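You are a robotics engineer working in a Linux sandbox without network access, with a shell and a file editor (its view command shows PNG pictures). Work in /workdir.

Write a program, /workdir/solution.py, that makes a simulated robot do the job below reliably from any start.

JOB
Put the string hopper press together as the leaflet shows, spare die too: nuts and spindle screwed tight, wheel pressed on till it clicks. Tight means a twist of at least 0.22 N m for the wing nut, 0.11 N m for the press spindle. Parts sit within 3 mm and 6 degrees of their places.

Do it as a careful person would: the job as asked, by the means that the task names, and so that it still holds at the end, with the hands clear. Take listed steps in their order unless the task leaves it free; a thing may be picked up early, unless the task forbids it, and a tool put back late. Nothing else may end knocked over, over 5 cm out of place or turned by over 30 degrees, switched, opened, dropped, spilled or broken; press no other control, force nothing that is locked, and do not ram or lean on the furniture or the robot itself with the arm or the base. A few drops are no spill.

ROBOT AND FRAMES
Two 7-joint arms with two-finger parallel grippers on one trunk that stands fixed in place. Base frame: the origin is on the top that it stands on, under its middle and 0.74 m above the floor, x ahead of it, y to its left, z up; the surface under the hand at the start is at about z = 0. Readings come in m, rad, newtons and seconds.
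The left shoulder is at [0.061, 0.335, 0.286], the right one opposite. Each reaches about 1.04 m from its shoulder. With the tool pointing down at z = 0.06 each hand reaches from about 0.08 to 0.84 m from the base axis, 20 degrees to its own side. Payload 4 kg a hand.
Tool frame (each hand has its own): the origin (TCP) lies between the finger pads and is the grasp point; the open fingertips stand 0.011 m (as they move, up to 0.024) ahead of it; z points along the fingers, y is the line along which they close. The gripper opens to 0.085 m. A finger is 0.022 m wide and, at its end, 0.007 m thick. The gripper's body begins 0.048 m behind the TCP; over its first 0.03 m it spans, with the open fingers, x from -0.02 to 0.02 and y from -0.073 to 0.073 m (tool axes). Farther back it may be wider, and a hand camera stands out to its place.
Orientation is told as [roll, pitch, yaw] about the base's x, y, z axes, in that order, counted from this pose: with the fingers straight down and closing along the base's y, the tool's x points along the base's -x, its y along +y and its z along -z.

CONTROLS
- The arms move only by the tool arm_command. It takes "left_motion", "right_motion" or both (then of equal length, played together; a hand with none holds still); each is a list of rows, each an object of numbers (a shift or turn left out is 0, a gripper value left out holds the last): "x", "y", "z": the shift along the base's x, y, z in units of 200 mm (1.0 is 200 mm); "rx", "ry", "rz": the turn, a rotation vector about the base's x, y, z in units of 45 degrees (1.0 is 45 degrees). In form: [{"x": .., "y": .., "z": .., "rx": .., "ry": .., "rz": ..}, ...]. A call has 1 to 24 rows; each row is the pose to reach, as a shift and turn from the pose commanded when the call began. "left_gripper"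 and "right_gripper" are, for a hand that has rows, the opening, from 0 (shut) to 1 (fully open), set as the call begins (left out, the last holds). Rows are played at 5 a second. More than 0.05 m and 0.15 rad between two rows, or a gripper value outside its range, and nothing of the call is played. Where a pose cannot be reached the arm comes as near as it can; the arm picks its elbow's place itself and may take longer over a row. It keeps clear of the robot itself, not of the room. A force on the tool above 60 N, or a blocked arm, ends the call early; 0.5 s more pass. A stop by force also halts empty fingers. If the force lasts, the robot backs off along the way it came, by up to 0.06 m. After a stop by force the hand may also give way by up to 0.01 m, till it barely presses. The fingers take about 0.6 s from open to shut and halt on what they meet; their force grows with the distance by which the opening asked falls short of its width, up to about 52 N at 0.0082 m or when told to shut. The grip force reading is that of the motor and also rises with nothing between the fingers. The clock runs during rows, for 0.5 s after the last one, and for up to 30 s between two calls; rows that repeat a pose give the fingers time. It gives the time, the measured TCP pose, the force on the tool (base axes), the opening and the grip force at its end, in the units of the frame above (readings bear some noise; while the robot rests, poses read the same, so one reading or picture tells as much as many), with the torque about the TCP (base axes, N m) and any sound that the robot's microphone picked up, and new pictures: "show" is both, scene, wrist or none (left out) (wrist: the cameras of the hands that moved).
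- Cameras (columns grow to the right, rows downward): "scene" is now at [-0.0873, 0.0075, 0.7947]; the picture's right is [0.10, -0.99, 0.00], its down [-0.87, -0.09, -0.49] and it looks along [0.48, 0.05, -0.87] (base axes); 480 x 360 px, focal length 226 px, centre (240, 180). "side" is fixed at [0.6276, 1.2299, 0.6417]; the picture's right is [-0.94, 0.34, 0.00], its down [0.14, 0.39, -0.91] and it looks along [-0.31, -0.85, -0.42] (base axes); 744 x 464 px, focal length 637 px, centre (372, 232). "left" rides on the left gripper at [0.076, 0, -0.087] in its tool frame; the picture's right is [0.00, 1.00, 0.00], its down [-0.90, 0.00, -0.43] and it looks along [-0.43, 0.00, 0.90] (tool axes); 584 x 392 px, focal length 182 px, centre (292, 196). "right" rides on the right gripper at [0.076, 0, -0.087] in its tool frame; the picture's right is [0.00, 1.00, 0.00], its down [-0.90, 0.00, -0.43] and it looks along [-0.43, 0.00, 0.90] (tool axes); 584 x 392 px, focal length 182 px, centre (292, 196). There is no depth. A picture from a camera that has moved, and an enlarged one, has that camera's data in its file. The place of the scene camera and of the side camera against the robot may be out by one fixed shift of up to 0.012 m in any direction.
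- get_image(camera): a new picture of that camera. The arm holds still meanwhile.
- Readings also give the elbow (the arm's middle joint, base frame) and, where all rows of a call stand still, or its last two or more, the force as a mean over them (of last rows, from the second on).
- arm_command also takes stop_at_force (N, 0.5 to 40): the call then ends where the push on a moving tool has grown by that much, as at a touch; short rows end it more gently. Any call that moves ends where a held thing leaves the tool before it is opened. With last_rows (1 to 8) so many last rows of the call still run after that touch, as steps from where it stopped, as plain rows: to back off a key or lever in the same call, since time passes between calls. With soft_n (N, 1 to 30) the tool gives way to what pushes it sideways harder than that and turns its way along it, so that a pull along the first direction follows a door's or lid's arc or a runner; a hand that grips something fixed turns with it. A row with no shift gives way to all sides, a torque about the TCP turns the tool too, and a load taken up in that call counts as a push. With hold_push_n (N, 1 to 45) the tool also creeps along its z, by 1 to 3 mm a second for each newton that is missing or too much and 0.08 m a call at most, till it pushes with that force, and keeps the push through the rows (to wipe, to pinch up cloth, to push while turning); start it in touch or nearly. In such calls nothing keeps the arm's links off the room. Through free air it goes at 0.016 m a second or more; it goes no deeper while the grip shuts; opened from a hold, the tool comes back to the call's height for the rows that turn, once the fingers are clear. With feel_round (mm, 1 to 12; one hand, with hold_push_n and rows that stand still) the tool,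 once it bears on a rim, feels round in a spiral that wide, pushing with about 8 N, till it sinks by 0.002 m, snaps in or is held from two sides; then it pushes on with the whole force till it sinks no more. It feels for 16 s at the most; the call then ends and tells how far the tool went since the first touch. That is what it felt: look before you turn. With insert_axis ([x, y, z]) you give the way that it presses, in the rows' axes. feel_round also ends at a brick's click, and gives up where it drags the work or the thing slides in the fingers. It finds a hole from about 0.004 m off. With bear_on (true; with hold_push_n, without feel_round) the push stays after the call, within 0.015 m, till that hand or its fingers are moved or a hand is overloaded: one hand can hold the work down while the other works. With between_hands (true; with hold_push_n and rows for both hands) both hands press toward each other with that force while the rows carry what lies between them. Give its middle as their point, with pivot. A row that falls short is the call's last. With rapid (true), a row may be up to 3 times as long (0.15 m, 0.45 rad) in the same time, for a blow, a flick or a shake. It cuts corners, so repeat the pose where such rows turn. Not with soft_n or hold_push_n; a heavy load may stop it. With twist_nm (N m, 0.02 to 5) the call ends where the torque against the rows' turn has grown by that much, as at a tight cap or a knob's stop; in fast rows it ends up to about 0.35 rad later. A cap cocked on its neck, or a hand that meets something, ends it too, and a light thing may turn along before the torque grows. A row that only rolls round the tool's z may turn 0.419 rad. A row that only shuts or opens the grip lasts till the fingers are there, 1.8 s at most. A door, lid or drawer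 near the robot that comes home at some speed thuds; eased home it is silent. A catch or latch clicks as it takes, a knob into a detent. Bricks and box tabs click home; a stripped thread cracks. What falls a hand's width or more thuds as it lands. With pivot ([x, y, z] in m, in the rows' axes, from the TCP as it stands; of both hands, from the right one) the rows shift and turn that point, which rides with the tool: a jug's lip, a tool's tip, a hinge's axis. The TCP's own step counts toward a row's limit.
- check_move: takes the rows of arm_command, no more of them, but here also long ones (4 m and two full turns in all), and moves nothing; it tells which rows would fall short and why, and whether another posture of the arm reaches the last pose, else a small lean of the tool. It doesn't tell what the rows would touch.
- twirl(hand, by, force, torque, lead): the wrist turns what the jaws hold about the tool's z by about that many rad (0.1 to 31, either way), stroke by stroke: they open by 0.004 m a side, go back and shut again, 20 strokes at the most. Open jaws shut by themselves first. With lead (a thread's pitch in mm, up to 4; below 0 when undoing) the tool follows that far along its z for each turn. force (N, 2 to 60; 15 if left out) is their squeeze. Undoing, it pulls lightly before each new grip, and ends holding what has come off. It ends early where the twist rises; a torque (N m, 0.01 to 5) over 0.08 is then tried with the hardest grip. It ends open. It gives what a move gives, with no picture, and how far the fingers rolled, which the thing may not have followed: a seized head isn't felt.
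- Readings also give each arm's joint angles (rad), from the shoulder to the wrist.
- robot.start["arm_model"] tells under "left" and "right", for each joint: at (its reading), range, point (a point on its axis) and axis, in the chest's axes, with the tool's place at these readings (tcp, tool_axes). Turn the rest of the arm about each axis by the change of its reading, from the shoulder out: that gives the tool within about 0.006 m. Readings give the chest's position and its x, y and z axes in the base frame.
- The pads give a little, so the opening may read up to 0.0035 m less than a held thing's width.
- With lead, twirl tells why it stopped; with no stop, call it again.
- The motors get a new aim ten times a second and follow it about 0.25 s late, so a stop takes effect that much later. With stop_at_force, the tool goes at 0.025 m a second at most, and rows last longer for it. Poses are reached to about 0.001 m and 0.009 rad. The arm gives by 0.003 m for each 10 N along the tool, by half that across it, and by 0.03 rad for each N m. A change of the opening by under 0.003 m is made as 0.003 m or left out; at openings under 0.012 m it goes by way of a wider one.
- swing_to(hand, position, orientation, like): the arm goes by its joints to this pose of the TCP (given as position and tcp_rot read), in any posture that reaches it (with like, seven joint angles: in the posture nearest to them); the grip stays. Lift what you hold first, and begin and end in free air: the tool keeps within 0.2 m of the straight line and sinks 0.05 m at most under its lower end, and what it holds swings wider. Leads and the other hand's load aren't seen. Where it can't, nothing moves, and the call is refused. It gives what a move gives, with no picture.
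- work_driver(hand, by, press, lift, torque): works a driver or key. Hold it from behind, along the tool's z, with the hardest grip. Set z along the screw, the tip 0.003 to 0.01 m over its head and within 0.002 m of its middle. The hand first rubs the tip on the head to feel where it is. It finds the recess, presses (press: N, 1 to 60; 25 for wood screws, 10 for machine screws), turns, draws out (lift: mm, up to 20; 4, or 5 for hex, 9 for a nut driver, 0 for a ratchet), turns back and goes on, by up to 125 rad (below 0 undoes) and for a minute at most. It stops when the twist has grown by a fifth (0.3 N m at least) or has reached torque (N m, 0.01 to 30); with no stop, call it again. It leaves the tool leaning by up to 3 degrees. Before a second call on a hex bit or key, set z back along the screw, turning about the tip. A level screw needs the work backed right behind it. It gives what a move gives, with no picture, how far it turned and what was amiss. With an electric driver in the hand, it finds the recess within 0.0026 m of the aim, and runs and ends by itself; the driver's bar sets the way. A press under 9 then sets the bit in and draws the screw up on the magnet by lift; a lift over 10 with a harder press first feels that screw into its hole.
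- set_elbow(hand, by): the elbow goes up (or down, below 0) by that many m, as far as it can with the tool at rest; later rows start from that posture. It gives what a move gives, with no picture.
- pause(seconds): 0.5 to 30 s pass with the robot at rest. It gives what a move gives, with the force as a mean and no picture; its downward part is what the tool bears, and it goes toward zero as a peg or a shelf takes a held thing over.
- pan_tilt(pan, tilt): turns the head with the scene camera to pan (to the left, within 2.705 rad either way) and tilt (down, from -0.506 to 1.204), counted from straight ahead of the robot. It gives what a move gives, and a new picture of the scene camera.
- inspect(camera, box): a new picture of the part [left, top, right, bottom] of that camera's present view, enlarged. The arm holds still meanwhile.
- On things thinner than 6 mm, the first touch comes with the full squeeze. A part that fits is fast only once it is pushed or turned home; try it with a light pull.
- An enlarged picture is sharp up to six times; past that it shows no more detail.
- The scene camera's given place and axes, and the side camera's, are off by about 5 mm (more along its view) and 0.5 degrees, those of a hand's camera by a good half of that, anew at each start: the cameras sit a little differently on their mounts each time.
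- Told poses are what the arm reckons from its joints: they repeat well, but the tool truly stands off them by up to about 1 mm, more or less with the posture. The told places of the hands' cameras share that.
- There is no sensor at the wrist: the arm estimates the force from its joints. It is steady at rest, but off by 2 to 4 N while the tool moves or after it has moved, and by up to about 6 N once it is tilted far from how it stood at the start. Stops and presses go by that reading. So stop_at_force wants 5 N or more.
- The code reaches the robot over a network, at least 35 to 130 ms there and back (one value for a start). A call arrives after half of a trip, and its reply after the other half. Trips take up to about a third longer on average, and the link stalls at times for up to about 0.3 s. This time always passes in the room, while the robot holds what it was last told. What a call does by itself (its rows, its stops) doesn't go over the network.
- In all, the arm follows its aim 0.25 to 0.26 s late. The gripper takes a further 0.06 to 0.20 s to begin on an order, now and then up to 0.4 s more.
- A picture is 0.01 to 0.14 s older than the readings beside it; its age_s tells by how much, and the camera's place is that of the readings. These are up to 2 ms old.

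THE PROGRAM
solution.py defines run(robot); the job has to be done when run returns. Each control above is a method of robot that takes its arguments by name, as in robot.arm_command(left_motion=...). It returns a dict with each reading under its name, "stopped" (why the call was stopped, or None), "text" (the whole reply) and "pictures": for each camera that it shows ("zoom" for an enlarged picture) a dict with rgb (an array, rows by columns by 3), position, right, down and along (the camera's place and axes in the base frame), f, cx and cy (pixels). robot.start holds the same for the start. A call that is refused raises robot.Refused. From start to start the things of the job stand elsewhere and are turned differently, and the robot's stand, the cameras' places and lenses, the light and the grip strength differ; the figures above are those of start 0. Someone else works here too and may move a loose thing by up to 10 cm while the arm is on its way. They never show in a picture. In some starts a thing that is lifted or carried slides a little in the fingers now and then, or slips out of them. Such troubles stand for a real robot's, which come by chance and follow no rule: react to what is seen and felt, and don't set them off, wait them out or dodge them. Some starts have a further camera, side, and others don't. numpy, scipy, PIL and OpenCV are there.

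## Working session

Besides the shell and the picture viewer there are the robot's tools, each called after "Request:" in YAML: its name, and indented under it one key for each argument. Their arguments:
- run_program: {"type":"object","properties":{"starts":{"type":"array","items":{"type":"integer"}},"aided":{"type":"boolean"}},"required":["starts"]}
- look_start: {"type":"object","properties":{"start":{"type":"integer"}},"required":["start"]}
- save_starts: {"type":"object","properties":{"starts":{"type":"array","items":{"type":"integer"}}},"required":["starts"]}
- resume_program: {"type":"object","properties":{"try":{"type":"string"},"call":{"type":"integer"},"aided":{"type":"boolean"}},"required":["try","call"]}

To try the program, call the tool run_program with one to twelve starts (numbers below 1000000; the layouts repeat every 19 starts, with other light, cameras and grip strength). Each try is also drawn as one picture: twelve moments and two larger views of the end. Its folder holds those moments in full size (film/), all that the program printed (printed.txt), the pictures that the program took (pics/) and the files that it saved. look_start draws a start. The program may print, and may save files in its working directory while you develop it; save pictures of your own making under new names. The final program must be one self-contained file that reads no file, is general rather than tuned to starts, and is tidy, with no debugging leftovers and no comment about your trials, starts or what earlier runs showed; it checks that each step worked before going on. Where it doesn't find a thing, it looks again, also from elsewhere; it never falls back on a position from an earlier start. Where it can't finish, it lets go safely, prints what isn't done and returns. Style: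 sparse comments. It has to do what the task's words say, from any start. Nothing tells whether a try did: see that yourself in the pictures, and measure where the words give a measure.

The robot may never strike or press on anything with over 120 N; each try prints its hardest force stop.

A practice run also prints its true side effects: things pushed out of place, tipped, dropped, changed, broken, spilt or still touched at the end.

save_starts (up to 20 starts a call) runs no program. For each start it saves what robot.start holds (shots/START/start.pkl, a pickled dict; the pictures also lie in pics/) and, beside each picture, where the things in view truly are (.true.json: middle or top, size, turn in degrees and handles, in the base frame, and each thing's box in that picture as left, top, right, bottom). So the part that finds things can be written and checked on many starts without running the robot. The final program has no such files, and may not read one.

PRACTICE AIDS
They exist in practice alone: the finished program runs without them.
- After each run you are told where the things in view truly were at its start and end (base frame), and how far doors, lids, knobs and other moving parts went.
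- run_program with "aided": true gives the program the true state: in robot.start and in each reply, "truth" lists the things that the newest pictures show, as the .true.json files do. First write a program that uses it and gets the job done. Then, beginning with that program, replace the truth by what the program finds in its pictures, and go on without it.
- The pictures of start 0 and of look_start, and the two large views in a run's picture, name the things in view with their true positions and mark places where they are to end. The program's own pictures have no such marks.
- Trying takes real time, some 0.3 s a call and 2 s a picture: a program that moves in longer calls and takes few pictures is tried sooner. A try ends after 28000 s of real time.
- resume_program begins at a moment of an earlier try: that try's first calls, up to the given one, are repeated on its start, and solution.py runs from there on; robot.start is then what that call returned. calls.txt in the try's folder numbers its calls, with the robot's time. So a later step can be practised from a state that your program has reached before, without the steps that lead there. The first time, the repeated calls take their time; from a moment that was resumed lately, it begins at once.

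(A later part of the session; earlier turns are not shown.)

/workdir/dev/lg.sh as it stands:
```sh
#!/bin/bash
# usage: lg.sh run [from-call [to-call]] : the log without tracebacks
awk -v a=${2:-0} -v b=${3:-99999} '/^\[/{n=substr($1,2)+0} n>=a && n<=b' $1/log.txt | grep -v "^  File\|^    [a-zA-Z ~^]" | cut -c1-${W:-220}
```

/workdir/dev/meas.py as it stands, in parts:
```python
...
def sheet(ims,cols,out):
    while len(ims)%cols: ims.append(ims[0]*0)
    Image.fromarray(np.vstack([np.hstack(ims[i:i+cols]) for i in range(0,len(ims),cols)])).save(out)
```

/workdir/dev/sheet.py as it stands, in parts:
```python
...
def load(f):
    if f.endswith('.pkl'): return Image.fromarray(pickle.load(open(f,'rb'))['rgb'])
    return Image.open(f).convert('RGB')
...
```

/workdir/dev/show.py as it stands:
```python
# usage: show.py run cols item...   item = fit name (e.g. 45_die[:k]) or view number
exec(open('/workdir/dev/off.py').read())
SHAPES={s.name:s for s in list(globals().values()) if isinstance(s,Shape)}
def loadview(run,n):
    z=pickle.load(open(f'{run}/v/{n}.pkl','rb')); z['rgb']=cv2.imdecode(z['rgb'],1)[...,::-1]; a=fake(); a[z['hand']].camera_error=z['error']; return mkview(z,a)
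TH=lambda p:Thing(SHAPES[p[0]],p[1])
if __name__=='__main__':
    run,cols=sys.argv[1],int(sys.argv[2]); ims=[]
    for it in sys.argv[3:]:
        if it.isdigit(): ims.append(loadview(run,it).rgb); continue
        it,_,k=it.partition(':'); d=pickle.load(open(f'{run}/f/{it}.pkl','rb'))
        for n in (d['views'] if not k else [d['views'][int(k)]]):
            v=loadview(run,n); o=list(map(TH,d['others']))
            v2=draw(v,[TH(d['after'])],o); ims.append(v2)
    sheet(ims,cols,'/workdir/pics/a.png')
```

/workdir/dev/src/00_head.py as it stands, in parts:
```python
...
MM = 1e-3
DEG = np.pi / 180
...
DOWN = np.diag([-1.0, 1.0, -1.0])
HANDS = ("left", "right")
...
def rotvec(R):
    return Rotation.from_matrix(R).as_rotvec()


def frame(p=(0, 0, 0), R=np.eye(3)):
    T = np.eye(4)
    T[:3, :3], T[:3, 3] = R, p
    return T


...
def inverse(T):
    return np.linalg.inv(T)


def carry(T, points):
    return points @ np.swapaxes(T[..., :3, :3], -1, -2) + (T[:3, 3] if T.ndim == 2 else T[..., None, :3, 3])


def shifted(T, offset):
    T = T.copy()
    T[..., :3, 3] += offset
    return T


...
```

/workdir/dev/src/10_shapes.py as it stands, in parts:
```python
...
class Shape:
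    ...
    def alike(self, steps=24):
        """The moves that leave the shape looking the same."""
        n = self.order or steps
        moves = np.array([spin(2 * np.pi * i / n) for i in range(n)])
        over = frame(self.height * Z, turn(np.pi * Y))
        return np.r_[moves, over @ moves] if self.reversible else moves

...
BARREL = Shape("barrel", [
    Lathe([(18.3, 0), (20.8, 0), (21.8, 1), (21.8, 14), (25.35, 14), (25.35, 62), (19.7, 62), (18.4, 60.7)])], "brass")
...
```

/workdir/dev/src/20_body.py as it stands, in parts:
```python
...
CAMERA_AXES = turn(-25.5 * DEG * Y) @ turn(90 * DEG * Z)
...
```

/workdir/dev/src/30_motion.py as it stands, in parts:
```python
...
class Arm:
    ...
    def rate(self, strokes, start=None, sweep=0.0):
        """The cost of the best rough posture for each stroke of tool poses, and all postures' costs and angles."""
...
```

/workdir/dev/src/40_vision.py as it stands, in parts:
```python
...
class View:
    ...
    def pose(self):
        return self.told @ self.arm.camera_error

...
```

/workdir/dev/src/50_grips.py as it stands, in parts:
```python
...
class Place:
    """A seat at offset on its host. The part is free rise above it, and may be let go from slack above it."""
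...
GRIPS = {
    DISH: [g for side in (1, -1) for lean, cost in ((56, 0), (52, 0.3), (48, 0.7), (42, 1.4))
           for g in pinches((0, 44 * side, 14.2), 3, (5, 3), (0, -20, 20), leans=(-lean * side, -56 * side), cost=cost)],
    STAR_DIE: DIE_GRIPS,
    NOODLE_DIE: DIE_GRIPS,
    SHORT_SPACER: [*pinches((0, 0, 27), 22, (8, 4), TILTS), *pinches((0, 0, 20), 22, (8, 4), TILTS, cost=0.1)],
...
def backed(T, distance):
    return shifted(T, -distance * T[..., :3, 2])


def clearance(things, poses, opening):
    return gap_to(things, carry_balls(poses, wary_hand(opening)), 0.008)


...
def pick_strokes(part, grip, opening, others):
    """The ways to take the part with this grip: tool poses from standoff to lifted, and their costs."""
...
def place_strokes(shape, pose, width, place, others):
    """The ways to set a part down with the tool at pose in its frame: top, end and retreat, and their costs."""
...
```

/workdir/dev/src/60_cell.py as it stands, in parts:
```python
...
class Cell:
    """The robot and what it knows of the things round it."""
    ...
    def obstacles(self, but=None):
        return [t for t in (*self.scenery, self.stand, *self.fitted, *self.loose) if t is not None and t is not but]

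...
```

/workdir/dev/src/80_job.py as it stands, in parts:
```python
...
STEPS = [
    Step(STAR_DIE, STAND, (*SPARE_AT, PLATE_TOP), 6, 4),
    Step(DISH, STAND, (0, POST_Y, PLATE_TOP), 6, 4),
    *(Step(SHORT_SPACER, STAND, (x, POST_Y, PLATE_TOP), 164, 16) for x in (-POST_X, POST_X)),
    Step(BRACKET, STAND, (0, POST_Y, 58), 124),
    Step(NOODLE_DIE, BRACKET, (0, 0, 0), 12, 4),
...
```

```bash
cd /workdir; dev/lg.sh runs/012_start1 41 | grep -v "swing\|arm_c.*\]  ->" ; echo; dev/lg.sh runs/012_start0 108 | grep -v "swing\|arm_c.*\]  ->\|plan barrel mat"
```

```text
[41 t=76] sight_loose star die [41] score 0.53 n 678 d [-0.3  0.1  0.4] r [0. 0. 0.] at [337.8 367.8  18.4] tilt 0.0
[42 t=78]     arm_c l [ -4.4   2.7 -19.3  -0.1   0.    0.1] {'stop_at_force': 9} -> [341.  366.5  36.4] F [ 2.1  0.5 -1.1] T [ 6. 69.  3.] o 77.3 ff 0.1 j7 -1.749  
[43 t=80]     arm_c l [0 0 0 0 0 0] {'left_gripper': 0.0} -> [341.1 366.   36.6] F [ 2.9 -0.6 -2. ] T [ 6. 77.  2.] o 58.9 ff 42.4 j7 -1.751  
[45 t=81] sight_held star die [45] score 0.52 n 764 d [-0.8 -0.4  0.3] r [ 0.1 -0.6  0. ] at [337.8 367.2  77.9] tilt 0.6
[46 t=82] !!!! SETBACK the star die slipped out of the fingers
[47 t=84]     arm_c l [0 0 0 0 0 0] {'left_gripper': 1.0} -> [325.4 186.7 129.2] F [ 1.3 -0.8  1.5] T [18. 23. -7.] o 85.1 ff 0.0 j7 -1.951  
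[51 t=88] update piston [49, 51] score 0.69 n 182 d [-0.9 -0.1  0.4] r [ 0. -0.  0.] at [399.7 160.7  35.7] tilt 0.0
[51 t=88] update barrel [49, 51] score 0.60 n 335 d [-0.8 -0.2 -0. ] r [-0.  0. -0.] at [427.6 235.5  40.3] tilt 0.0
[51 t=88] update short spacer [49, 51] score 0.39 n 142 d [-0.5 -0.2  0.3] r [ 0. -0.  0.] at [175.2 153.5  20. ] tilt 0.0
[51 t=88] find_parts ['star die', 'short spacer'] [49, 51] cpu 1 
  found      star die 0.45 [336.7 205.8  27.6] tilt 0 
  found      short spacer 0.39 [175.2 153.5  20. ] tilt 0
[51 t=88] ==== STEP 0 star die
[51 t=88] plan star die press stand cpu 0.3 ('left', '0.97', 'grip z', [-0.26, 0.0, -0.97], 'at', '[ 3.2  0.  26.9]', 'open', 0.077)
[52 t=90]     arm_c l [0 0 0 0 0 0] {'left_gripper': 0.906} -> [344.8 188.5 296.4] F [ 1.4 -0.5 -0.3] T [ 7. 27.  7.] o 77.3 ff 0.1 j7 -2.356  
[54 t=92] sight_loose star die [54] score 0.29 n 682 d [ 1.  -0.1  3.5] r [0. 0. 0.] at [337.7 205.7  31.1] tilt 0.0
[54 t=92] !!!! SETBACK the star die is not where it was seen
[55 t=93]     arm_c l [0 0 0 0 0 0] {'left_gripper': 0.909} -> [353.6 196.4 103.5] F [ 0.4 -0.9 -2. ] T [24. 32. -8.] o 77.3 ff 0.0 j7 -2.438  
[57 t=95]     arm_c l [0 0 0 0 0 0] {'left_gripper': 1.0} -> [362.2 191.  142.5] F [ 1.  -0.1  0. ] T [10. 32. 15.] o 85.1 ff 0.1 j7 -2.496  
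[61 t=98] update piston [59, 61] score 0.69 n 194 d [ 0.4 -0.1 -0. ] r [ 0. -0.  0.] at [400.1 160.6  35.7] tilt 0.0
[61 t=98] update barrel [59, 61] score 0.59 n 316 d [ 0.3 -0.   0.1] r [-0. -0.  0.] at [427.9 235.5  40.5] tilt 0.0
[61 t=98] update star die [59, 61] score 0.55 n 365 d [-0.7 -0.5 -2.2] r [-2.6  5.6 -0. ] at [336.  205.3  25.4] tilt 6.2
[61 t=98] find_parts [] [59, 61] cpu 0
[61 t=98] ==== STEP 0 star die
[61 t=98] plan star die press stand cpu 0.3 ('left', '1.19', 'grip z', [-0.26, 0.0, -0.97], 'at', '[ 3.2  0.  26.9]', 'open', 0.077)
[62 t=100]     arm_c l [0 0 0 0 0 0] {'left_gripper': 0.906} -> [362.5 211.5 296.6] F [ 1.6 -2.1 -2.6] T [39. 30.  0.] o 77.3 ff 0.0 j7 -2.292  
[64 t=102] sight_loose star die [64] score 0.60 n 694 d [-2.3 -0.6 -0.3] r [-2.2 12.  -0.3] at [333.8 204.6  25.1] tilt 18.3
[65 t=105]     arm_c l [ -8.7   1.7 -41.5  -2.1  11.9  -0.3] {'stop_at_force': 9} -> [352.7 205.1  58.4] F [ 1.9 -1.3  0.7] T [ 18.  60. -20.] o 77.3 ff 0.0 j7 -2.498  
[66 t=105] sight_loose star die [66] score 0.53 n 677 d [-0.6 -0.   0.1] r [-0.1  0.2  0. ] at [333.2 204.6  25.2] tilt 18.5
[67 t=106]     arm_c l [-11.1   0.1 -16.9  -0.2   0.3   0. ] {'stop_at_force': 9} -> [341.7 205.6  40.8] F [ 2.5 -1.7  0.2] T [ 14.  35. -11.] o 77.3 ff 0.1 j7 -2.473  
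[71 t=110]     arm_c l [0 0 0 0 0 0] {'left_gripper': 0.0} -> [342.3 205.5  41.6] F [ 1.5 -1.5 -0.7] T [ 16.  54. -33.] o 57.5 ff 42.5 j7 -2.477  
[73 t=111] sight_held star die [73] score 0.52 n 757 d [-0.3 -0.5 -0.4] r [ 0.4 -0.2  0.1] at [333.  203.9  85.8] tilt 18.7
[76 t=115] sight_stand press stand [76] score 0.55 n 567 d [ 0.1  0.4 -0.2] r [0.  0.  0.1] at [360.  -35.2 103.8] tilt 0.0
[78 t=123]     arm_c l [  -0.3   -0.3 -169.5    0.3    0.     0.2] {'stop_at_force': 9} -> [311.4  22.3  72.4] F [ 3.3 -1.7 -3.4] T [53. 61. 41.] o 57.5 ff 42.9 j7 -2.585  
[79 t=123] sight_held star die [79] score 0.49 n 753 d [-0.   0.2 -0.8] r [-0.   0.5 -0. ] at [310.   25.2  55. ] tilt 0.4
[79 t=123] sight_held star die [79] score 0.49 n 753 d [ 0.   0.2 -0.8] r [-0.   0.6 -0. ] at [310.   25.2  55. ] tilt 0.4
[80 t=123] sight_stand press stand [80, 79] score 0.47 n 890 d [-0.2  0.3 -0.1] r [ 0.   0.  -0.2] at [359.7 -34.9 103.9] tilt 0.0
[82 t=126]     arm_c l [ -0.2   0.2 -17.1  -0.3  -0.1  -0.1] {'stop_at_force': 10} -> [310.3  22.3  55.3] F [ 2.3 -1.8 -1.8] T [23. 46. 24.] o 57.5 ff 42.7 j7 -2.567  
[83 t=126]     arm_c l [0 0 0 0 0 0] {'left_gripper': 0.806} -> [310.3  22.3  55.3] F [ 2.3 -1.  -1.2] T [21. 48. 27.] o 68.8 ff 0.0 j7 -2.567  
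[84 t=130]     arm_c l [  3.5 -14.5  58.1   0.    0.    0. ] {'stop_at_force': 12} -> [313.8   7.9 113.2] F [ 0.4  0.  -1.8] T [16. 27. 11.] o 68.8 ff 0.2 j7 -2.597  
[85 t=130] check_seated star die [85] score 0.46 n 784 d [-0.3 -0.2 -0.3] r [-0.4  0.  -0. ] at [309.5  24.9  36.4] tilt 0.4
[85 t=130] ==== STEP 1 catch dish
[85 t=130] plan catch dish press stand cpu 1.0 ('left', '2.53', 'grip z', [0.0, -0.83, -0.56], 'at', '[ 0. 60. 25.]', 'open', 0.012)
[86 t=132]     arm_c l [0 0 0 0 0 0] {'left_gripper': 0.141} -> [314.2   8.2 112.9] F [ 0.8  0.  -1.9] T [16. 34. 12.] o 12.0 ff 0.0 j7 -2.597  
[89 t=139] sight_loose catch dish [89] score 0.44 n 747 d [ 0.8 -0.6 -0.1] r [ 0. -0.  0.] at [496.  348.8  19.3] tilt 0.0
[90 t=142]     arm_c l [ 17.1 -29.3 -22.4  -0.3  -0.2   0.2] {'stop_at_force': 9} -> [457.6 414.7  46.6] F [2.2 2.3 5.1] T [46. 60. 23.] o 12.0 ff 0.1 j7 -1.71  
[91 t=142] sight_loose catch dish [91] score 0.48 n 580 d [-0.2 -0.7 -0.3] r [-0. -0. -0.] at [495.7 348.1  19. ] tilt 0.0
[92 t=143]     arm_c l [  8.2 -14.6 -11.9   0.3  -0.1  -0.3] {'stop_at_force': 9} -> [465.5 401.   34.8] F [1.4 3.9 4.3] T [ 4. 50. 17.] o 11.5 ff 0.0 j7 -1.674  
[95 t=146]     arm_c l [0 0 0 0 0 0] {'left_gripper': 0.0} -> [465.9 399.9  34.8] F [0.2 2.  3.7] T [ 3. 27. 27.] o 4.4 ff 39.2 j7 -1.686  
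[97 t=147] sight_held catch dish [97] score 0.44 n 695 d [-1.2 -2.4  1.1] r [ 3.3 -1.4  0.3] at [496.9 346.   79.3] tilt 3.2
[97 t=147] sight_held catch dish [97] score 0.44 n 695 d [-1.3 -2.4  1.4] r [ 3.3 -1.4  0.3] at [497.1 345.9  79.2] tilt 3.3
[100 t=151] sight_stand press stand [100] score 0.45 n 946 d [ 0.9 -1.7 -1.4] r [0.  0.  0.4] at [360.7 -36.6 102.6] tilt 0.0
[102 t=160]     arm_c l [   0.9    0.7 -171.4   -0.2    0.     0.3] {'stop_at_force': 9} -> [421.8  16.   71.1] F [2.  1.  0.5] T [-4. 50. -8.] o 4.4 ff 39.3 j7 -2.189  
[103 t=160] sight_held catch dish [103] score 0.37 n 689 d [-0.   0.9 -1.1] r [-0.8  0.  -0.1] at [391.8 -35.7  53.4] tilt 0.5
[103 t=160] sight_held catch dish [103] score 0.37 n 689 d [ 0.   0.9 -1.2] r [-0.9  0.  -0.1] at [391.8 -35.6  53.5] tilt 0.5
[104 t=160] sight_stand press stand [104, 103] score 0.31 n 1046 d [-0.1  0.3 -0.9] r [ 0.   0.  -0.2] at [360.6 -36.2 103.1] tilt 0.0
[107 t=163]     arm_c l [  0.3  -0.1 -18.9  -0.    0.1  -0.1] {'stop_at_force': 10} -> [420.3  15.1  53.5] F [1.3 0.1 6.9] T [ 45.  30. -25.] o 4.4 ff 39.7 j7 -2.152  
[108 t=164]     arm_c l [0 0 0 0 0 0] {'left_gripper': 0.181} -> [420.8  15.4  53.4] F [ 0.1 -0.4  5.8] T [ 17.   1. -17.] o 16.1 ff 0.0 j7 -2.155  
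[109 t=167]     arm_c l [25.6 41.1 35.4  0.   0.   0. ] {'stop_at_force': 12} -> [446.4  57.3  88.4] F [2.1 2.3 2.1] T [ 0. 14.  1.] o 16.1 ff 0.0 j7 -2.201  
[110 t=167] check_seated catch dish [110] score 0.55 n 588 d [0.5 1.  1. ] r [-0.  -0.3 -0. ] at [391.1 -35.2  37.4] tilt 0.3
[110 t=167] ==== STEP 2 short spacer
[110 t=167] plan short spacer press stand cpu 1.1 ('left', '1.53', 'grip z', [-0.77, 0.0, -0.64], 'at', '[12.5  0.  37.4]', 'open', 0.039999999999999994)
[110 t=167] plan short spacer press stand cpu 1.1 ('left', '1.76', 'grip z', [0.64, 0.0, -0.77], 'at', '[-10.4   0.   39.5]', 'open', 0.039999999999999994)
[111 t=170]     arm_c l [0 0 0 0 0 0] {'left_gripper': 0.471} -> [446.1  57.   88.1] F [2.  2.3 1.8] T [-2. 14.  0.] o 40.0 ff 0.0 j7 -2.201  
[114 t=175] sight_loose short spacer [114] score 0.59 n 286 d [-3.1 -0.9 -3.2] r [-0.5  0.5  0. ] at [248.6 348.4  26.6] tilt 0.7
[115 t=177]     arm_c l [-32.6   7.4 -28.9  -0.5   0.5   0.1] {'stop_at_force': 9} -> [276.  341.4  57.3] F [ 2.1 -1.1 -1.1] T [ 18.  75. -20.] o 40.0 ff 0.1 j7 -2.655  
[116 t=177] sight_loose short spacer [116] score 0.60 n 285 d [-0.1  0.3 -0.4] r [-0.2  0.6 -0. ] at [248.5 348.6  26.2] tilt 1.3
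[117 t=179]     arm_c l [-15.1   4.2 -13.8  -0.2   0.4   0.1] {'stop_at_force': 9} -> [260.  345.5  43.6] F [3.9 0.7 0. ] T [ 8. 59.  1.] o 40.0 ff 0.1 j7 -2.642  
[120 t=181]     arm_c l [0 0 0 0 0 0] {'left_gripper': 0.0} -> [261.2 345.7  43.6] F [ 2.4 -0.4 -1.3] T [  2.  83. -27.] o 21.2 ff 42.7 j7 -2.637  
[122 t=182] sight_held short spacer [122] score 0.70 n 250 d [ 1.2 -0.8 -2.3] r [ 0.  -1.3 -0.1] at [249.2 347.6  88.6] tilt 0.9
[124 t=187]     arm_c l [  0.3   0.8 -12.5  -0.1  -0.1   0.1] {'stop_at_force': 9} -> [382.7  35.5 237.1] F [-1.   0.  -2.5] T [25. 18. 43.] o 21.2 ff 42.6 j7 -2.3  
[125 t=187] sight_held short spacer [125] score 0.65 n 250 d [-0.4  1.  -0.6] r [-0.  -0.1  0. ] at [390.8  43.5 222.3] tilt 0.3
[126 t=187] sight_stand press stand [126, 125] score 0.28 n 91 d [-2.2  1.2 -0. ] r [ 0.  0. -0.] at [358.4 -35.  104. ] tilt 0.0
[126 t=187] !!!! SETBACK the press stand is not where it was seen
[126 t=187] Traceback (most recent call last):
    _run(robot)
<run_path>.Astray: the press stand is not where it was seen

[126 t=187] END

[109 t=184] sight_loose short spacer [109] score 0.72 n 339 d [-0.2 -0.5 -1.5] r [-0.  -0.  -0.9] at [98.7 84.2  9.6] tilt 90.0
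[110 t=186]     arm_c l [-20.2   1.8 -36.2  -0.2  -0.2  -0.8] {'stop_at_force': 9} -> [125.5  80.5  44.4] F [-0.1 -0.3  0.8] T [ 4. -3. -8.] o 40.4 ff 0.1 j7 -1.114  
[111 t=186] sight_loose short spacer [111] score 0.73 n 337 d [ 0.2 -0.   0. ] r [-0.   0.  -0.1] at [99.  84.2  9.7] tilt 90.0
[112 t=188]     arm_c l [ -9.6   1.2 -17.2   0.2  -0.1  -0.3] {'stop_at_force': 9} -> [116.   82.   27.2] F [ 1.  -0.4  1. ] T [ 6. 22. -6.] o 40.4 ff 0.1 j7 -1.134  
[113 t=189]     arm_c l [0 0 0 0 0 0] {'left_gripper': 0.0} -> [116.   82.1  27.2] F [ 0.9 -0.2  1. ] T [ 4. 20. -6.] o 20.4 ff 51.7 j7 -1.134  
[115 t=190] sight_held short spacer [115] score 0.73 n 238 d [-0.5 -0.3 -0.2] r [ 0.  -0.1 -0.1] at [98.5 83.6 70.3] tilt 90.1
[118 t=197]     arm_c l [-0.6  0.3 -9.9 -0.   0.2 -0.1] {'stop_at_force': 9} -> [325.2 -69.3 243.4] F [-1.8 -2.4  0.2] T [-14.   4.  20.] o 20.4 ff 52.1 j7 -2.407  
[119 t=197] sight_held short spacer [119] score 0.72 n 229 d [-0.1  0.   1.2] r [ 0.1 -0.   0.1] at [342.6 -64.6 225.1] tilt 0.5
[120 t=197] sight_stand press stand [120, 119] score 0.64 n 310 d [-0.7 -0.7 -0.1] r [ 0.   0.  -0.2] at [311.   14.4 103.9] tilt 0.0
[123 t=199] sight_held short spacer [123] score 0.73 n 232 d [ 0.1  0.2 -0. ] r [-0.1  0.1 -0. ] at [341.2 -65.9 223.6] tilt 0.0
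[124 t=199] sight_stand press stand [124, 123] score 0.63 n 330 d [-0.1  0.5 -0.2] r [ 0.   0.  -0.1] at [310.9  14.9 103.8] tilt 0.0
[127 t=208]     arm_c l [  -0.2   -0.2 -177.5    0.2    0.1   -0.2] {'stop_at_force': 10} -> [323.8 -69.5  65.9] F [-3.3 -2.1  7. ] T [-9.  1. -3.] o 20.4 ff 51.9 j7 -2.766  
[128 t=210]     arm_c l [0 0 0 0 0 0] {'left_gripper': 0.369} -> [323.8 -69.5  65.8] F [-3.3 -2.5  3.4] T [-11.   7.  -2.] o 31.6 ff 0.1 j7 -2.765  
[129 t=212]     arm_c l [-50.4 -13.9  29.5   0.    0.    0. ] {'stop_at_force': 12} -> [272.  -83.7  94. ] F [-0.7 -2.4 -0.3] T [ -5. -10.  -1.] o 31.6 ff 0.0 j7 -2.717  
[130 t=212] check_seated short spacer [130] score 0.61 n 289 d [0.7 0.7 0.1] r [-0.1 -0.3  0. ] at [341.5 -64.4  47.9] tilt 0.4
[130 t=212] ==== STEP 4 barrel bracket
[130 t=212] plan barrel bracket press stand cpu 0.3 ('right', '1.27', 'grip z', [0.0, 0.0, -1.0], 'at', '[ 0.   0.  13.9]', 'open', 0.085)
[131 t=214]     arm_c r [0 0 0 0 0 0] {'right_gripper': 1.0} -> [ 299.7 -619.8  420. ] F [ 0.2  1.6 -0.6] T [-31.  14.   2.] o 85.3 ff 0.1 j7 -1.869  
[137 t=225] sight_loose barrel bracket [137] score 0.62 n 811 d [ 0.4 -0.8 -0.3] r [-0.  -0.  -0.1] at [ 426.  -274.    27.7] tilt 0.0
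[138 t=228]     arm_c r [  1.1  -0.8 -39.9  -0.2  -0.3  -0.2] {'stop_at_force': 9} -> [ 426.3 -274.5   55.8] F [ 0.6 -0.3  1. ] T [13. 13. -6.] o 85.3 ff 0.1 j7 -1.4  
[139 t=228] sight_loose barrel bracket [139] score 0.60 n 945 d [-0.  -0.2  0.3] r [-0.  -0.  -0.1] at [ 426.  -274.2   28. ] tilt 0.0
[140 t=229]     arm_c r [ -0.3   0.3 -19.9   0.2   0.1   0. ] {'stop_at_force': 9} -> [ 426.3 -273.9   35.9] F [0.3 0.6 0.3] T [  4.   5. -15.] o 85.3 ff 0.1 j7 -1.356  
[141 t=231]     arm_c r [0 0 0 0 0 0] {'right_gripper': 0.0} -> [ 426.2 -273.8   36. ] F [0.5 0.1 0.2] T [ 13.   8. -24.] o 71.2 ff 51.1 j7 -1.356  
[143 t=232] sight_held barrel bracket [143] score 0.55 n 842 d [-0.4 -0.5  0.6] r [ 0.2 -0.7 -0.5] at [ 426.3 -274.3   87.7] tilt 0.7
[146 t=239]     arm_c r [ -1.    0.7 -11.3  -0.1   0.    0.1] {'stop_at_force': 9} -> [338.9  16.  218.6] F [ 0.9 -0.8 -1.4] T [ 17.  12. -14.] o 71.2 ff 51.5 j7 -2.522  
[147 t=239] sight_held barrel bracket [147] score 0.50 n 843 d [ 0.2 -0.1 -0.1] r [-0.1  0.2  0. ] at [339.2  15.4 210.1] tilt 0.1
[148 t=239] sight_stand press stand [148, 147] score 0.65 n 692 d [-1.6  1.3 -0.4] r [0. 0. 0.] at [309.2  16.2 103.6] tilt 0.0
[152 t=248]     arm_c r [   0.3    0.2 -136.9    0.     0.3    0.2] {'stop_at_force': 10} -> [339.5  16.4  82.3] F [0.6 1.5 2.8] T [-14.   3. -24.] o 70.8 ff 49.9 j7 -2.353  
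[153 t=249]     arm_c r [0 0 0 0 0 0] {'right_gripper': 0.962} -> [338.3  16.4  81.1] F [ 1.6 -0.6  0. ] T [25. 28. -7.] o 82.4 ff 0.1 j7 -2.344  
[154 t=252]     arm_c r [ 0.4  0.5 60.   0.   0.   0. ] {'stop_at_force': 12} -> [339.2  16.6 140.9] F [ 1.1 -0.3 -3.2] T [21. 13. -8.] o 82.4 ff 0.1 j7 -2.429  
[155 t=252] check_seated barrel bracket [155] score 0.47 n 864 d [ 0.1 -0.   1.3] r [-1.  0.  0.] at [339.3  16.1  74.9] tilt 1.0
[155 t=252] ==== STEP 5 noodle die
[155 t=252] plan noodle die barrel bracket cpu 0.2 ('right', '3.12', 'grip z', [0.26, 0.0, -0.97], 'at', '[-4.   0.  29.8]', 'open', 0.077)
[156 t=253]     arm_c r [0 0 0 0 0 0] {'right_gripper': 0.906} -> [339.3  16.7 140.8] F [ 1.1 -0.4 -3.1] T [23. 13. -7.] o 77.2 ff 0.1 j7 -2.428  
[159 t=260] sight_loose noodle die [159] score 0.60 n 868 d [-1.7  1.6  1.9] r [-0.  0. -0.] at [168.  407.2  20.4] tilt 0.0
[160 t=262]     arm_c r [ -9.7   9.2 -37.2  -0.1   0.1   0.2] {'stop_at_force': 9} -> [174.1 400.2  60.3] F [ 0.1 -0.5  1. ] T [ 16.  -1. -10.] o 77.2 ff 0.1 j7 -1.941  
[161 t=262] sight_loose noodle die [161] score 0.59 n 869 d [ 0.2 -0.1  0.3] r [ 0. -0.  0.] at [168.2 407.1  20.7] tilt 0.0
[162 t=263]     arm_c r [ -3.1   4.  -18.7   0.1   0.1  -0.4] {'stop_at_force': 9} -> [170.6 404.3  41.1] F [0.6 1.5 2.4] T [-7.  6.  1.] o 77.2 ff 0.1 j7 -1.951  
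[164 t=266]     arm_c r [0 0 0 0 0 0] {'right_gripper': 0.0} -> [171.1 404.4  42. ] F [0.6 1.3 2.2] T [-13.   4. -10.] o 58.8 ff 51.8 j7 -1.95  
[166 t=267] sight_held noodle die [166] score 0.53 n 823 d [ 0.1 -0.3 -0.3] r [ 0. -0. -0.] at [168.4 406.8  80.8] tilt 0.3
[169 t=272] sight_stand press stand [169] score 0.67 n 533 d [ 0.9 -0.   0.6] r [0.  0.  0.2] at [310.2  16.1 104.6] tilt 0.0
[171 t=279]     arm_c r [  -0.3    1.2 -122.8   -0.1   -0.2   -0.1] {'stop_at_force': 9} -> [342.7  13.6 122.6] F [1.8 1.9 0.3] T [-26.  16.  10.] o 58.8 ff 51.7 j7 -1.004  
[172 t=279] sight_held noodle die [172] score 0.52 n 822 d [0.1 0.3 0.5] r [ 0.1 -0.1 -0. ] at [340.   16.1 101.1] tilt 0.4
[173 t=279] sight_stand press stand [173, 172] score 0.69 n 447 d [0.8 0.1 0.3] r [0.  0.  0.1] at [310.9  16.2 104.3] tilt 0.0
[173 t=279] bring barrel bracket [172] score 0.46 n 572 d [-1.   0.1  0.4] r [0. 0. 0.] at [340.   16.5  74.7] tilt 0.0
[177 t=283]     arm_c r [  0.   -0.2 -20.7  -0.1   0.4  -0. ] {'stop_at_force': 10} -> [342.8  14.5 102.8] F [-0.6  0.1  1.5] T [  4.  -4. -13.] o 58.8 ff 51.8 j7 -0.983  
[178 t=284]     arm_c r [0 0 0 0 0 0] {'right_gripper': 0.821} -> [342.6  14.4 101.8] F [0.2 0.7 0.6] T [-7.  6. -9.] o 70.0 ff 0.1 j7 -0.981  
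[179 t=287]     arm_c r [ 10.8 -10.9  58.    0.    0.    0. ] {'stop_at_force': 12} -> [353.8   3.6 160.7] F [ 1.5  1.5 -2.3] T [ -3.  31. -20.] o 70.0 ff 0.0 j7 -1.04  
[180 t=287] check_seated noodle die [180] score 0.68 n 734 d [ 0.3  0.9 -0.1] r [ 0.5  0.3 -0. ] at [340.2  17.4  77.4] tilt 0.6
[180 t=287] ==== STEP 6 barrel
[180 t=287] plan barrel noodle die cpu 0.1 None
[180 t=287] !!!! SETBACK the barrel cannot be taken where it lies
[180 t=287] Traceback (most recent call last):
    _run(robot)
<run_path>.Setback: the barrel cannot be taken where it lies

[180 t=287] END
```

```bash
cd /workdir; python3 dev/show.py runs/012_start1 2 126_stand 114_spacer 104_stand:0; python3 - <<'EOF'
exec(open('/workdir/dev/off.py').read())
for run in ('runs/012_start1','runs/012_start0'):
  for h in HANDS:
    M=[]
    for f in sorted(glob.glob(run+'/v/*.pkl'),key=lambda f:int(f.split('/')[-1][:-4])):
        z=pickle.load(open(f,'rb'))
        if z['hand']==h:
            told=frame(z['position'],np.array([z['right'],z['down'],z['along']]).T); m=inverse(z['tool'])@told
            M.append(np.r_[m[:3,3]*1e3,rotvec(m[:3,:3]@CAMERA_AXES.T)/DEG]); e=z['error']
    M=np.array(M); print(run,h,len(M),M.mean(0),M.std(0),np.ptp(M,axis=0),'err',e[:3,3]*1e3,rotvec(e[:3,:3])/DEG)
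for n in (0,1,2):
    s=pickle.load(open(f'shots/{n}/start.pkl','rb'))
    for h in HANDS:
        z=s['pictures'][h]; T=frame(s[h+'_position'],Rotation.from_euler('xyz',s[h+'_tcp_rot']).as_matrix()@DOWN)
        m=inverse(T)@frame(z['position'],np.array([z['right'],z['down'],z['along']]).T); print(n,h,m[:3,3]*1e3,rotvec(m[:3,:3]@CAMERA_AXES.T)/DEG,z['f'],z['cx'],z['cy'])
EOF
```

```text
runs/012_start1 left 33 [ 76.217  -0.35  -86.931   0.017   0.007  -0.077] [0.405 0.394 0.308 0.045 0.049 0.037] [1.569 1.604 1.23  0.209 0.269 0.162] err [-0.334 -0.513 -0.413] [-0.181 -0.083  0.009]
runs/012_start1 right 6 [ 76.505   0.172 -87.108   0.012  -0.026  -0.092] [0.308 0.225 0.198 0.041 0.048 0.05 ] [0.889 0.687 0.564 0.106 0.136 0.127] err [0. 0. 0.] [0. 0. 0.]
runs/012_start0 left 34 [ 76.329   0.038 -86.839   0.003   0.009  -0.018] [0.438 0.501 0.374 0.052 0.038 0.039] [1.481 1.653 1.544 0.205 0.159 0.155] err [-1.745 -1.849  9.486] [-0.119  0.244  0.143]
runs/012_start0 right 19 [ 76.355   0.076 -87.317   0.      0.003  -0.029] [0.251 0.328 0.196 0.035 0.053 0.043] [1.021 1.018 0.736 0.132 0.192 0.137] err [ 1.807 -1.563  0.44 ] [-0.087  0.167  0.059]
0 left [ 75.9    -0.148 -86.9  ] [-0.024  0.006  0.019] 182.5 292.0 196.0
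0 right [ 76.673  -0.692 -87.149] [-0.086 -0.021 -0.08 ] 182.5 292.0 196.0
1 left [ 76.327  -0.447 -86.953] [ 0.05   0.077 -0.052] 182.5 292.0 196.0
1 right [ 76.6     0.053 -87.3  ] [-0.005  0.019 -0.088] 182.5 292.0 196.0
2 left [ 75.9  -0.4 -86.6] [ 0.001  0.067 -0.005] 182.5 292.0 196.0
2 right [ 76.526  -0.2   -87.153] [0.022 0.077 0.023] 182.5 292.0 196.0
```

View /workdir/pics/a.png

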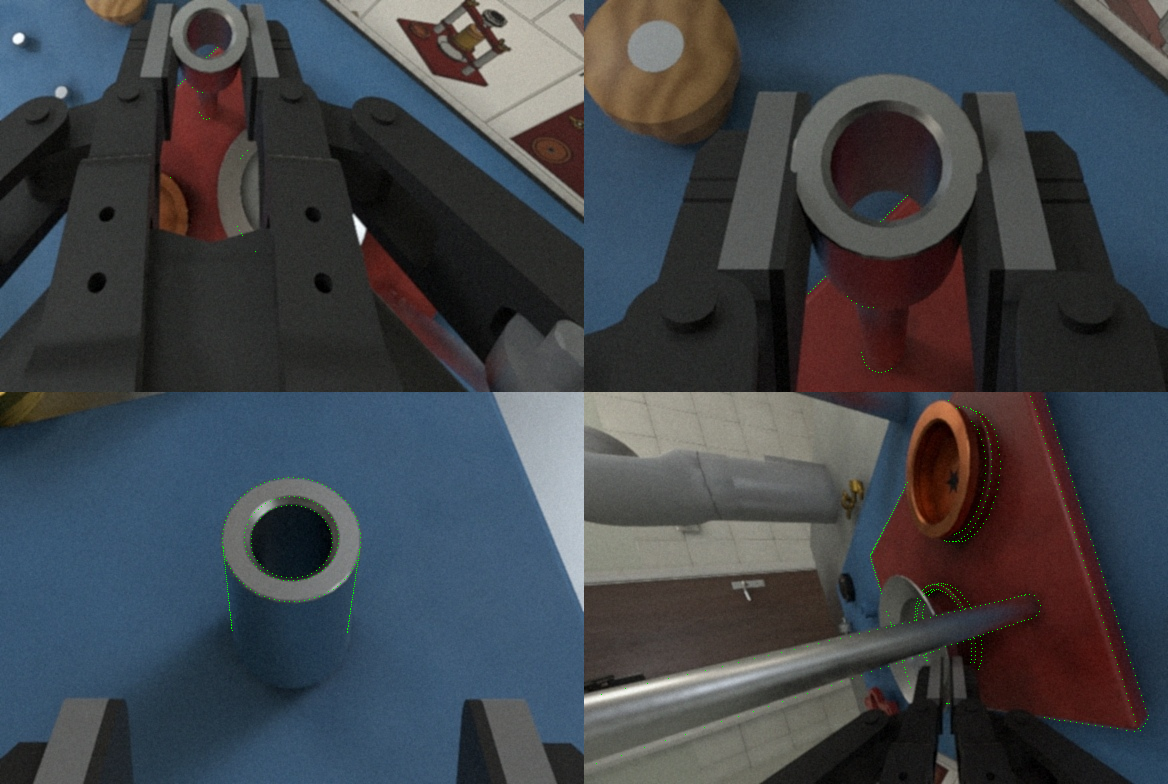

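```bash
cd /workdir; cat > dev/st.py <<'EOF'
exec(open('/workdir/dev/show.py').read().split("if __name__")[0])
def state(run,n):
    st=pickle.load(open(f'{run}/s/{n}.pkl','rb'))
    class R: start=st['start']
    cell=Cell(R()); cell.readings=st['readings']
    cell.stand,cell.scenery,cell.loose,cell.fitted=TH(st['stand']),*(list(map(TH,st[k])) for k in ('scenery','loose','fitted'))
    cell.mat,cell.socket=cell.scenery[:2]; cell.busy={a for a in cell.arms if a.name in st['busy']}
    for a,(e,h,g) in zip(cell.arms,st['arms']): a.camera_error,a.held,a.grip=e,h and TH(h),g
    return cell,st['todo']
EOF
python3 - <<'EOF'
exec(open('/workdir/dev/st.py').read())
cell,i=state('runs/012_start0',180)
part=[p for p in cell.loose if p.shape is BARREL][0]; print(part.middle,part.axis, carry(inverse(cell.mat.pose),part.middle))
step=STEPS[i]; place=Place(cell.fitted[-1],frame(np.array(step.at)*MM),step.rise*MM,step.slack*MM)
others=cell.obstacles(part)
for g in GRIPS[BARREL]:
    picks,c=pick_strokes(part,g,g.width+.009,others); puts,d=place_strokes(BARREL,g.pose,g.width,place,others)
    if len(picks):
        print(g.pose[:3,2],g.pose[2,3],len(picks),len(puts),[a.rate(picks)[0].min() for a in cell.arms])
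# which obstacle
g=GRIPS[BARREL][24]
for g in GRIPS[BARREL][:34:2]:
    T=part.pose@BARREL.alike()@g.pose; T=T[(T[:,2,2]<.05)&(np.abs(T[:,2,1])<.1)]
    for t in T: print(g.pose[:3,2],t[:3,2],[(o.shape.name,round(clearance([o],np.array([t,backed(t,.06),shifted(t,.06*Z)]),.06).min()*1e3)) for o in others if clearance([o],np.array([t,backed(t,.06),shifted(t,.06*Z)]),.06).min()<0][:3])
EOF
```

```text
[0.561 0.321 0.025] [ 0.999 -0.035 -0.   ] [0.25  0.304 0.015]
[-1.  0. -0.] 0.046 2 0 [np.float64(0.0), np.float64(inf)]
[-1.  0. -0.] 0.046 2 0 [np.float64(0.0), np.float64(inf)]
[-1.  0. -0.] 0.036000000000000004 2 0 [np.float64(0.0), np.float64(inf)]
[-1.  0. -0.] 0.036000000000000004 2 0 [np.float64(0.0), np.float64(inf)]
[ 0.94   0.    -0.342] [-0.342  0.012 -0.94 ] [('wall', -60)]
[ 0.866  0.    -0.5  ] [-0.5    0.017 -0.866] [('wall', -119)]
[ 0.766  0.    -0.643] [-0.642  0.022 -0.766] [('leaflet', 0), ('wall', -153)]
[ 0.643  0.    -0.766] [-0.766  0.027 -0.643] [('leaflet', -1), ('wall', -153)]
[ 0.5    0.    -0.866] [-0.865  0.03  -0.5  ] [('leaflet', -1), ('wall', -153)]
[ 0.342  0.    -0.94 ] [-0.939  0.033 -0.342] [('mat', -2), ('socket', -2), ('fixtures', -2)]
[ 0.174  0.    -0.985] [-0.984  0.034 -0.174] [('mat', -21), ('socket', -21), ('fixtures', -21)]
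[ 0.  0. -1.] [-0.999  0.035  0.   ] [('mat', -83), ('socket', -83), ('fixtures', -83)]
[ 0.  0. -1.] [-0.999  0.035  0.   ] [('mat', -41), ('socket', -41), ('fixtures', -41)]
[-0.174  0.    -0.985] [-0.984  0.034 -0.174] [('mat', -63), ('socket', -63), ('fixtures', -63)]
[-0.342  0.    -0.94 ] [-0.939  0.033 -0.342] [('mat', -41), ('socket', -41), ('fixtures', -41)]
[-0.5    0.    -0.866] [-0.865  0.03  -0.5  ] [('mat', -18), ('socket', -18), ('fixtures', -18)]
[-0.643  0.    -0.766] [-0.766  0.027 -0.643] [('leaflet', -1), ('wall', -153)]
[-0.766  0.    -0.643] [-0.642  0.022 -0.766] [('leaflet', 0), ('wall', -153)]
[-0.866  0.    -0.5  ] [-0.5    0.017 -0.866] [('wall', -119)]
[-0.94   0.    -0.342] [-0.342  0.012 -0.94 ] [('wall', -60)]
[-0.985  0.    -0.174] [-0.174  0.006 -0.985] [('wall', -16)]
[-1.  0. -0.] [-0. -0. -1.] []
```

View /workdir/runs/012_start0/film.png

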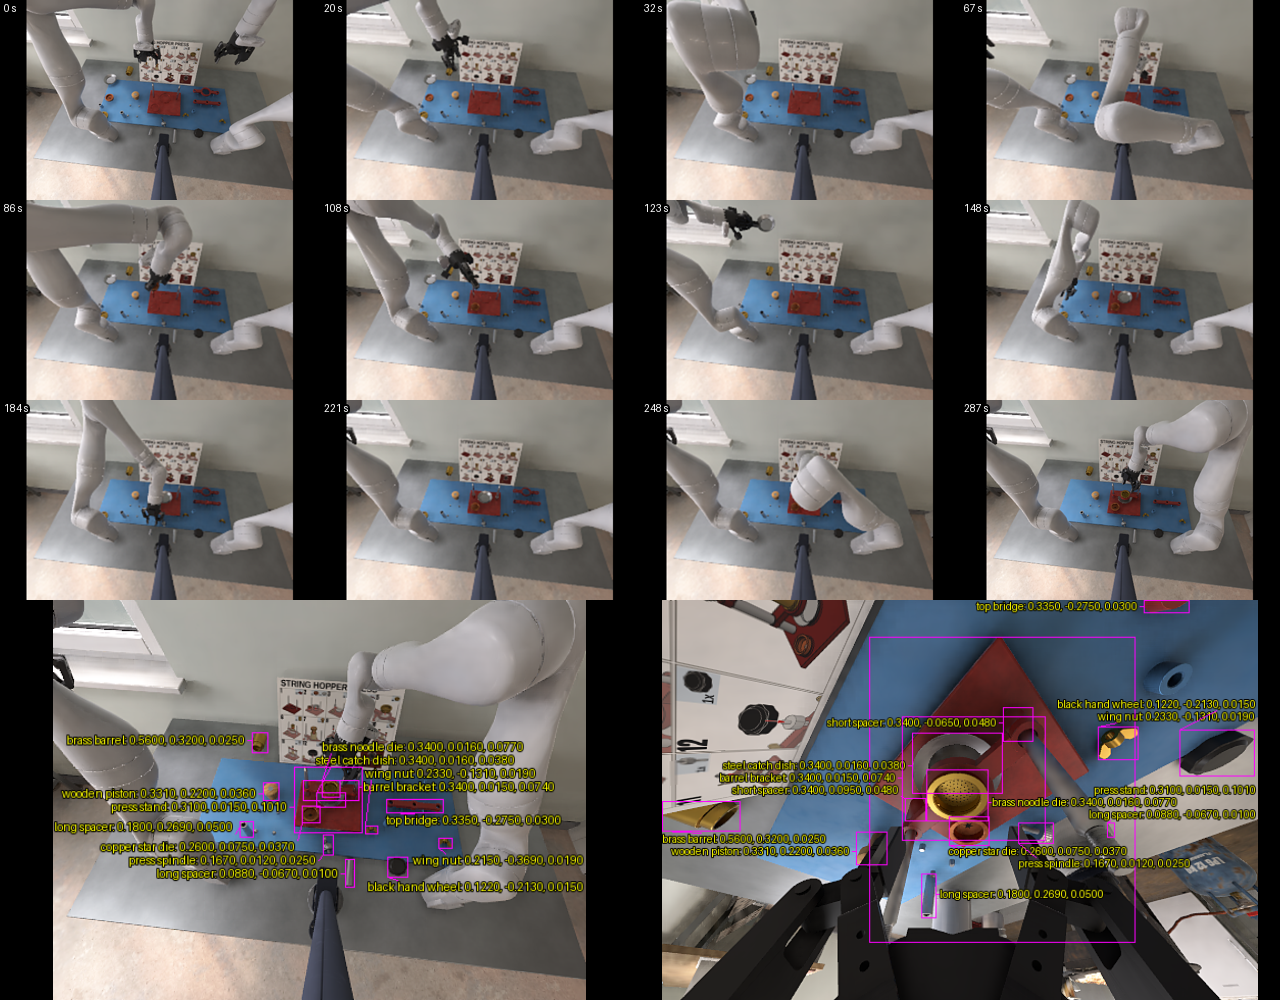

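```bash
cd /workdir; sed -n 1,25p dev/meas.py; python3 - <<'EOF'
exec(open('/workdir/dev/off.py').read())
ims=[]
for n in (0,1,5,9):
    s=pickle.load(open(f'shots/{n}/start.pkl','rb')); ims.append(cv2.resize(s['pictures']['scene']['rgb'],None,fx=1.25,fy=1.25))
sheet(ims,2,'pics/a.png')
EOF
```

```text
import numpy as np,pickle,json,cv2
from PIL import Image
def loadpic(f):
    if f.endswith('.pkl'): return pickle.load(open(f,'rb'))
    d={k:(np.array(v) if isinstance(v,list) else v) for k,v in json.load(open(f[:-4]+'.json')).items()}
    d['rgb']=np.array(Image.open(f).convert('RGB')); return d
def proj(c,P):
    d=np.asarray(P)-c['position']; z=d@c['along']
    return np.stack([c['cx']+c['f']*(d@c['right'])/z,c['cy']+c['f']*(d@c['down'])/z],-1)
def rect(c,O,ex,ey,half,n=580,grid=0.005):
    t=(np.arange(n)+.5-n/2)*2*half/n
    P=np.array(O)+t[None,:,None]*np.array(ex)+t[:,None,None]*np.array(ey)
    uv=(proj(c,P)-0.5).astype('f4')
    im=cv2.remap(c['rgb'],uv[...,0],uv[...,1],cv2.INTER_CUBIC)
    ov=im.copy()
    for k in range(-int(half/grid),int(half/grid)+1):
        x=int(round(n/2+k*grid*n/2/half-.5))
        col=(255,255,255) if k%2==0 else (160,160,160)
        cv2.line(ov,(x,0),(x,n),col,1); cv2.line(ov,(0,x),(n,x),col,1)
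    im=cv2.addWeighted(im,.75,ov,.25,0)
    for k in range(-int(half/grid),int(half/grid)+1):
        x=int(round(n/2+k*grid*n/2/half-.5))
        if k%2==0:
            cv2.putText(im,str(int(round(k*grid*1000))),(x-8,10),0,.35,(255,255,0)); cv2.putText(im,str(int(round(k*grid*1000))),(0,x+4),0,.35,(255,255,0))
    return im
```

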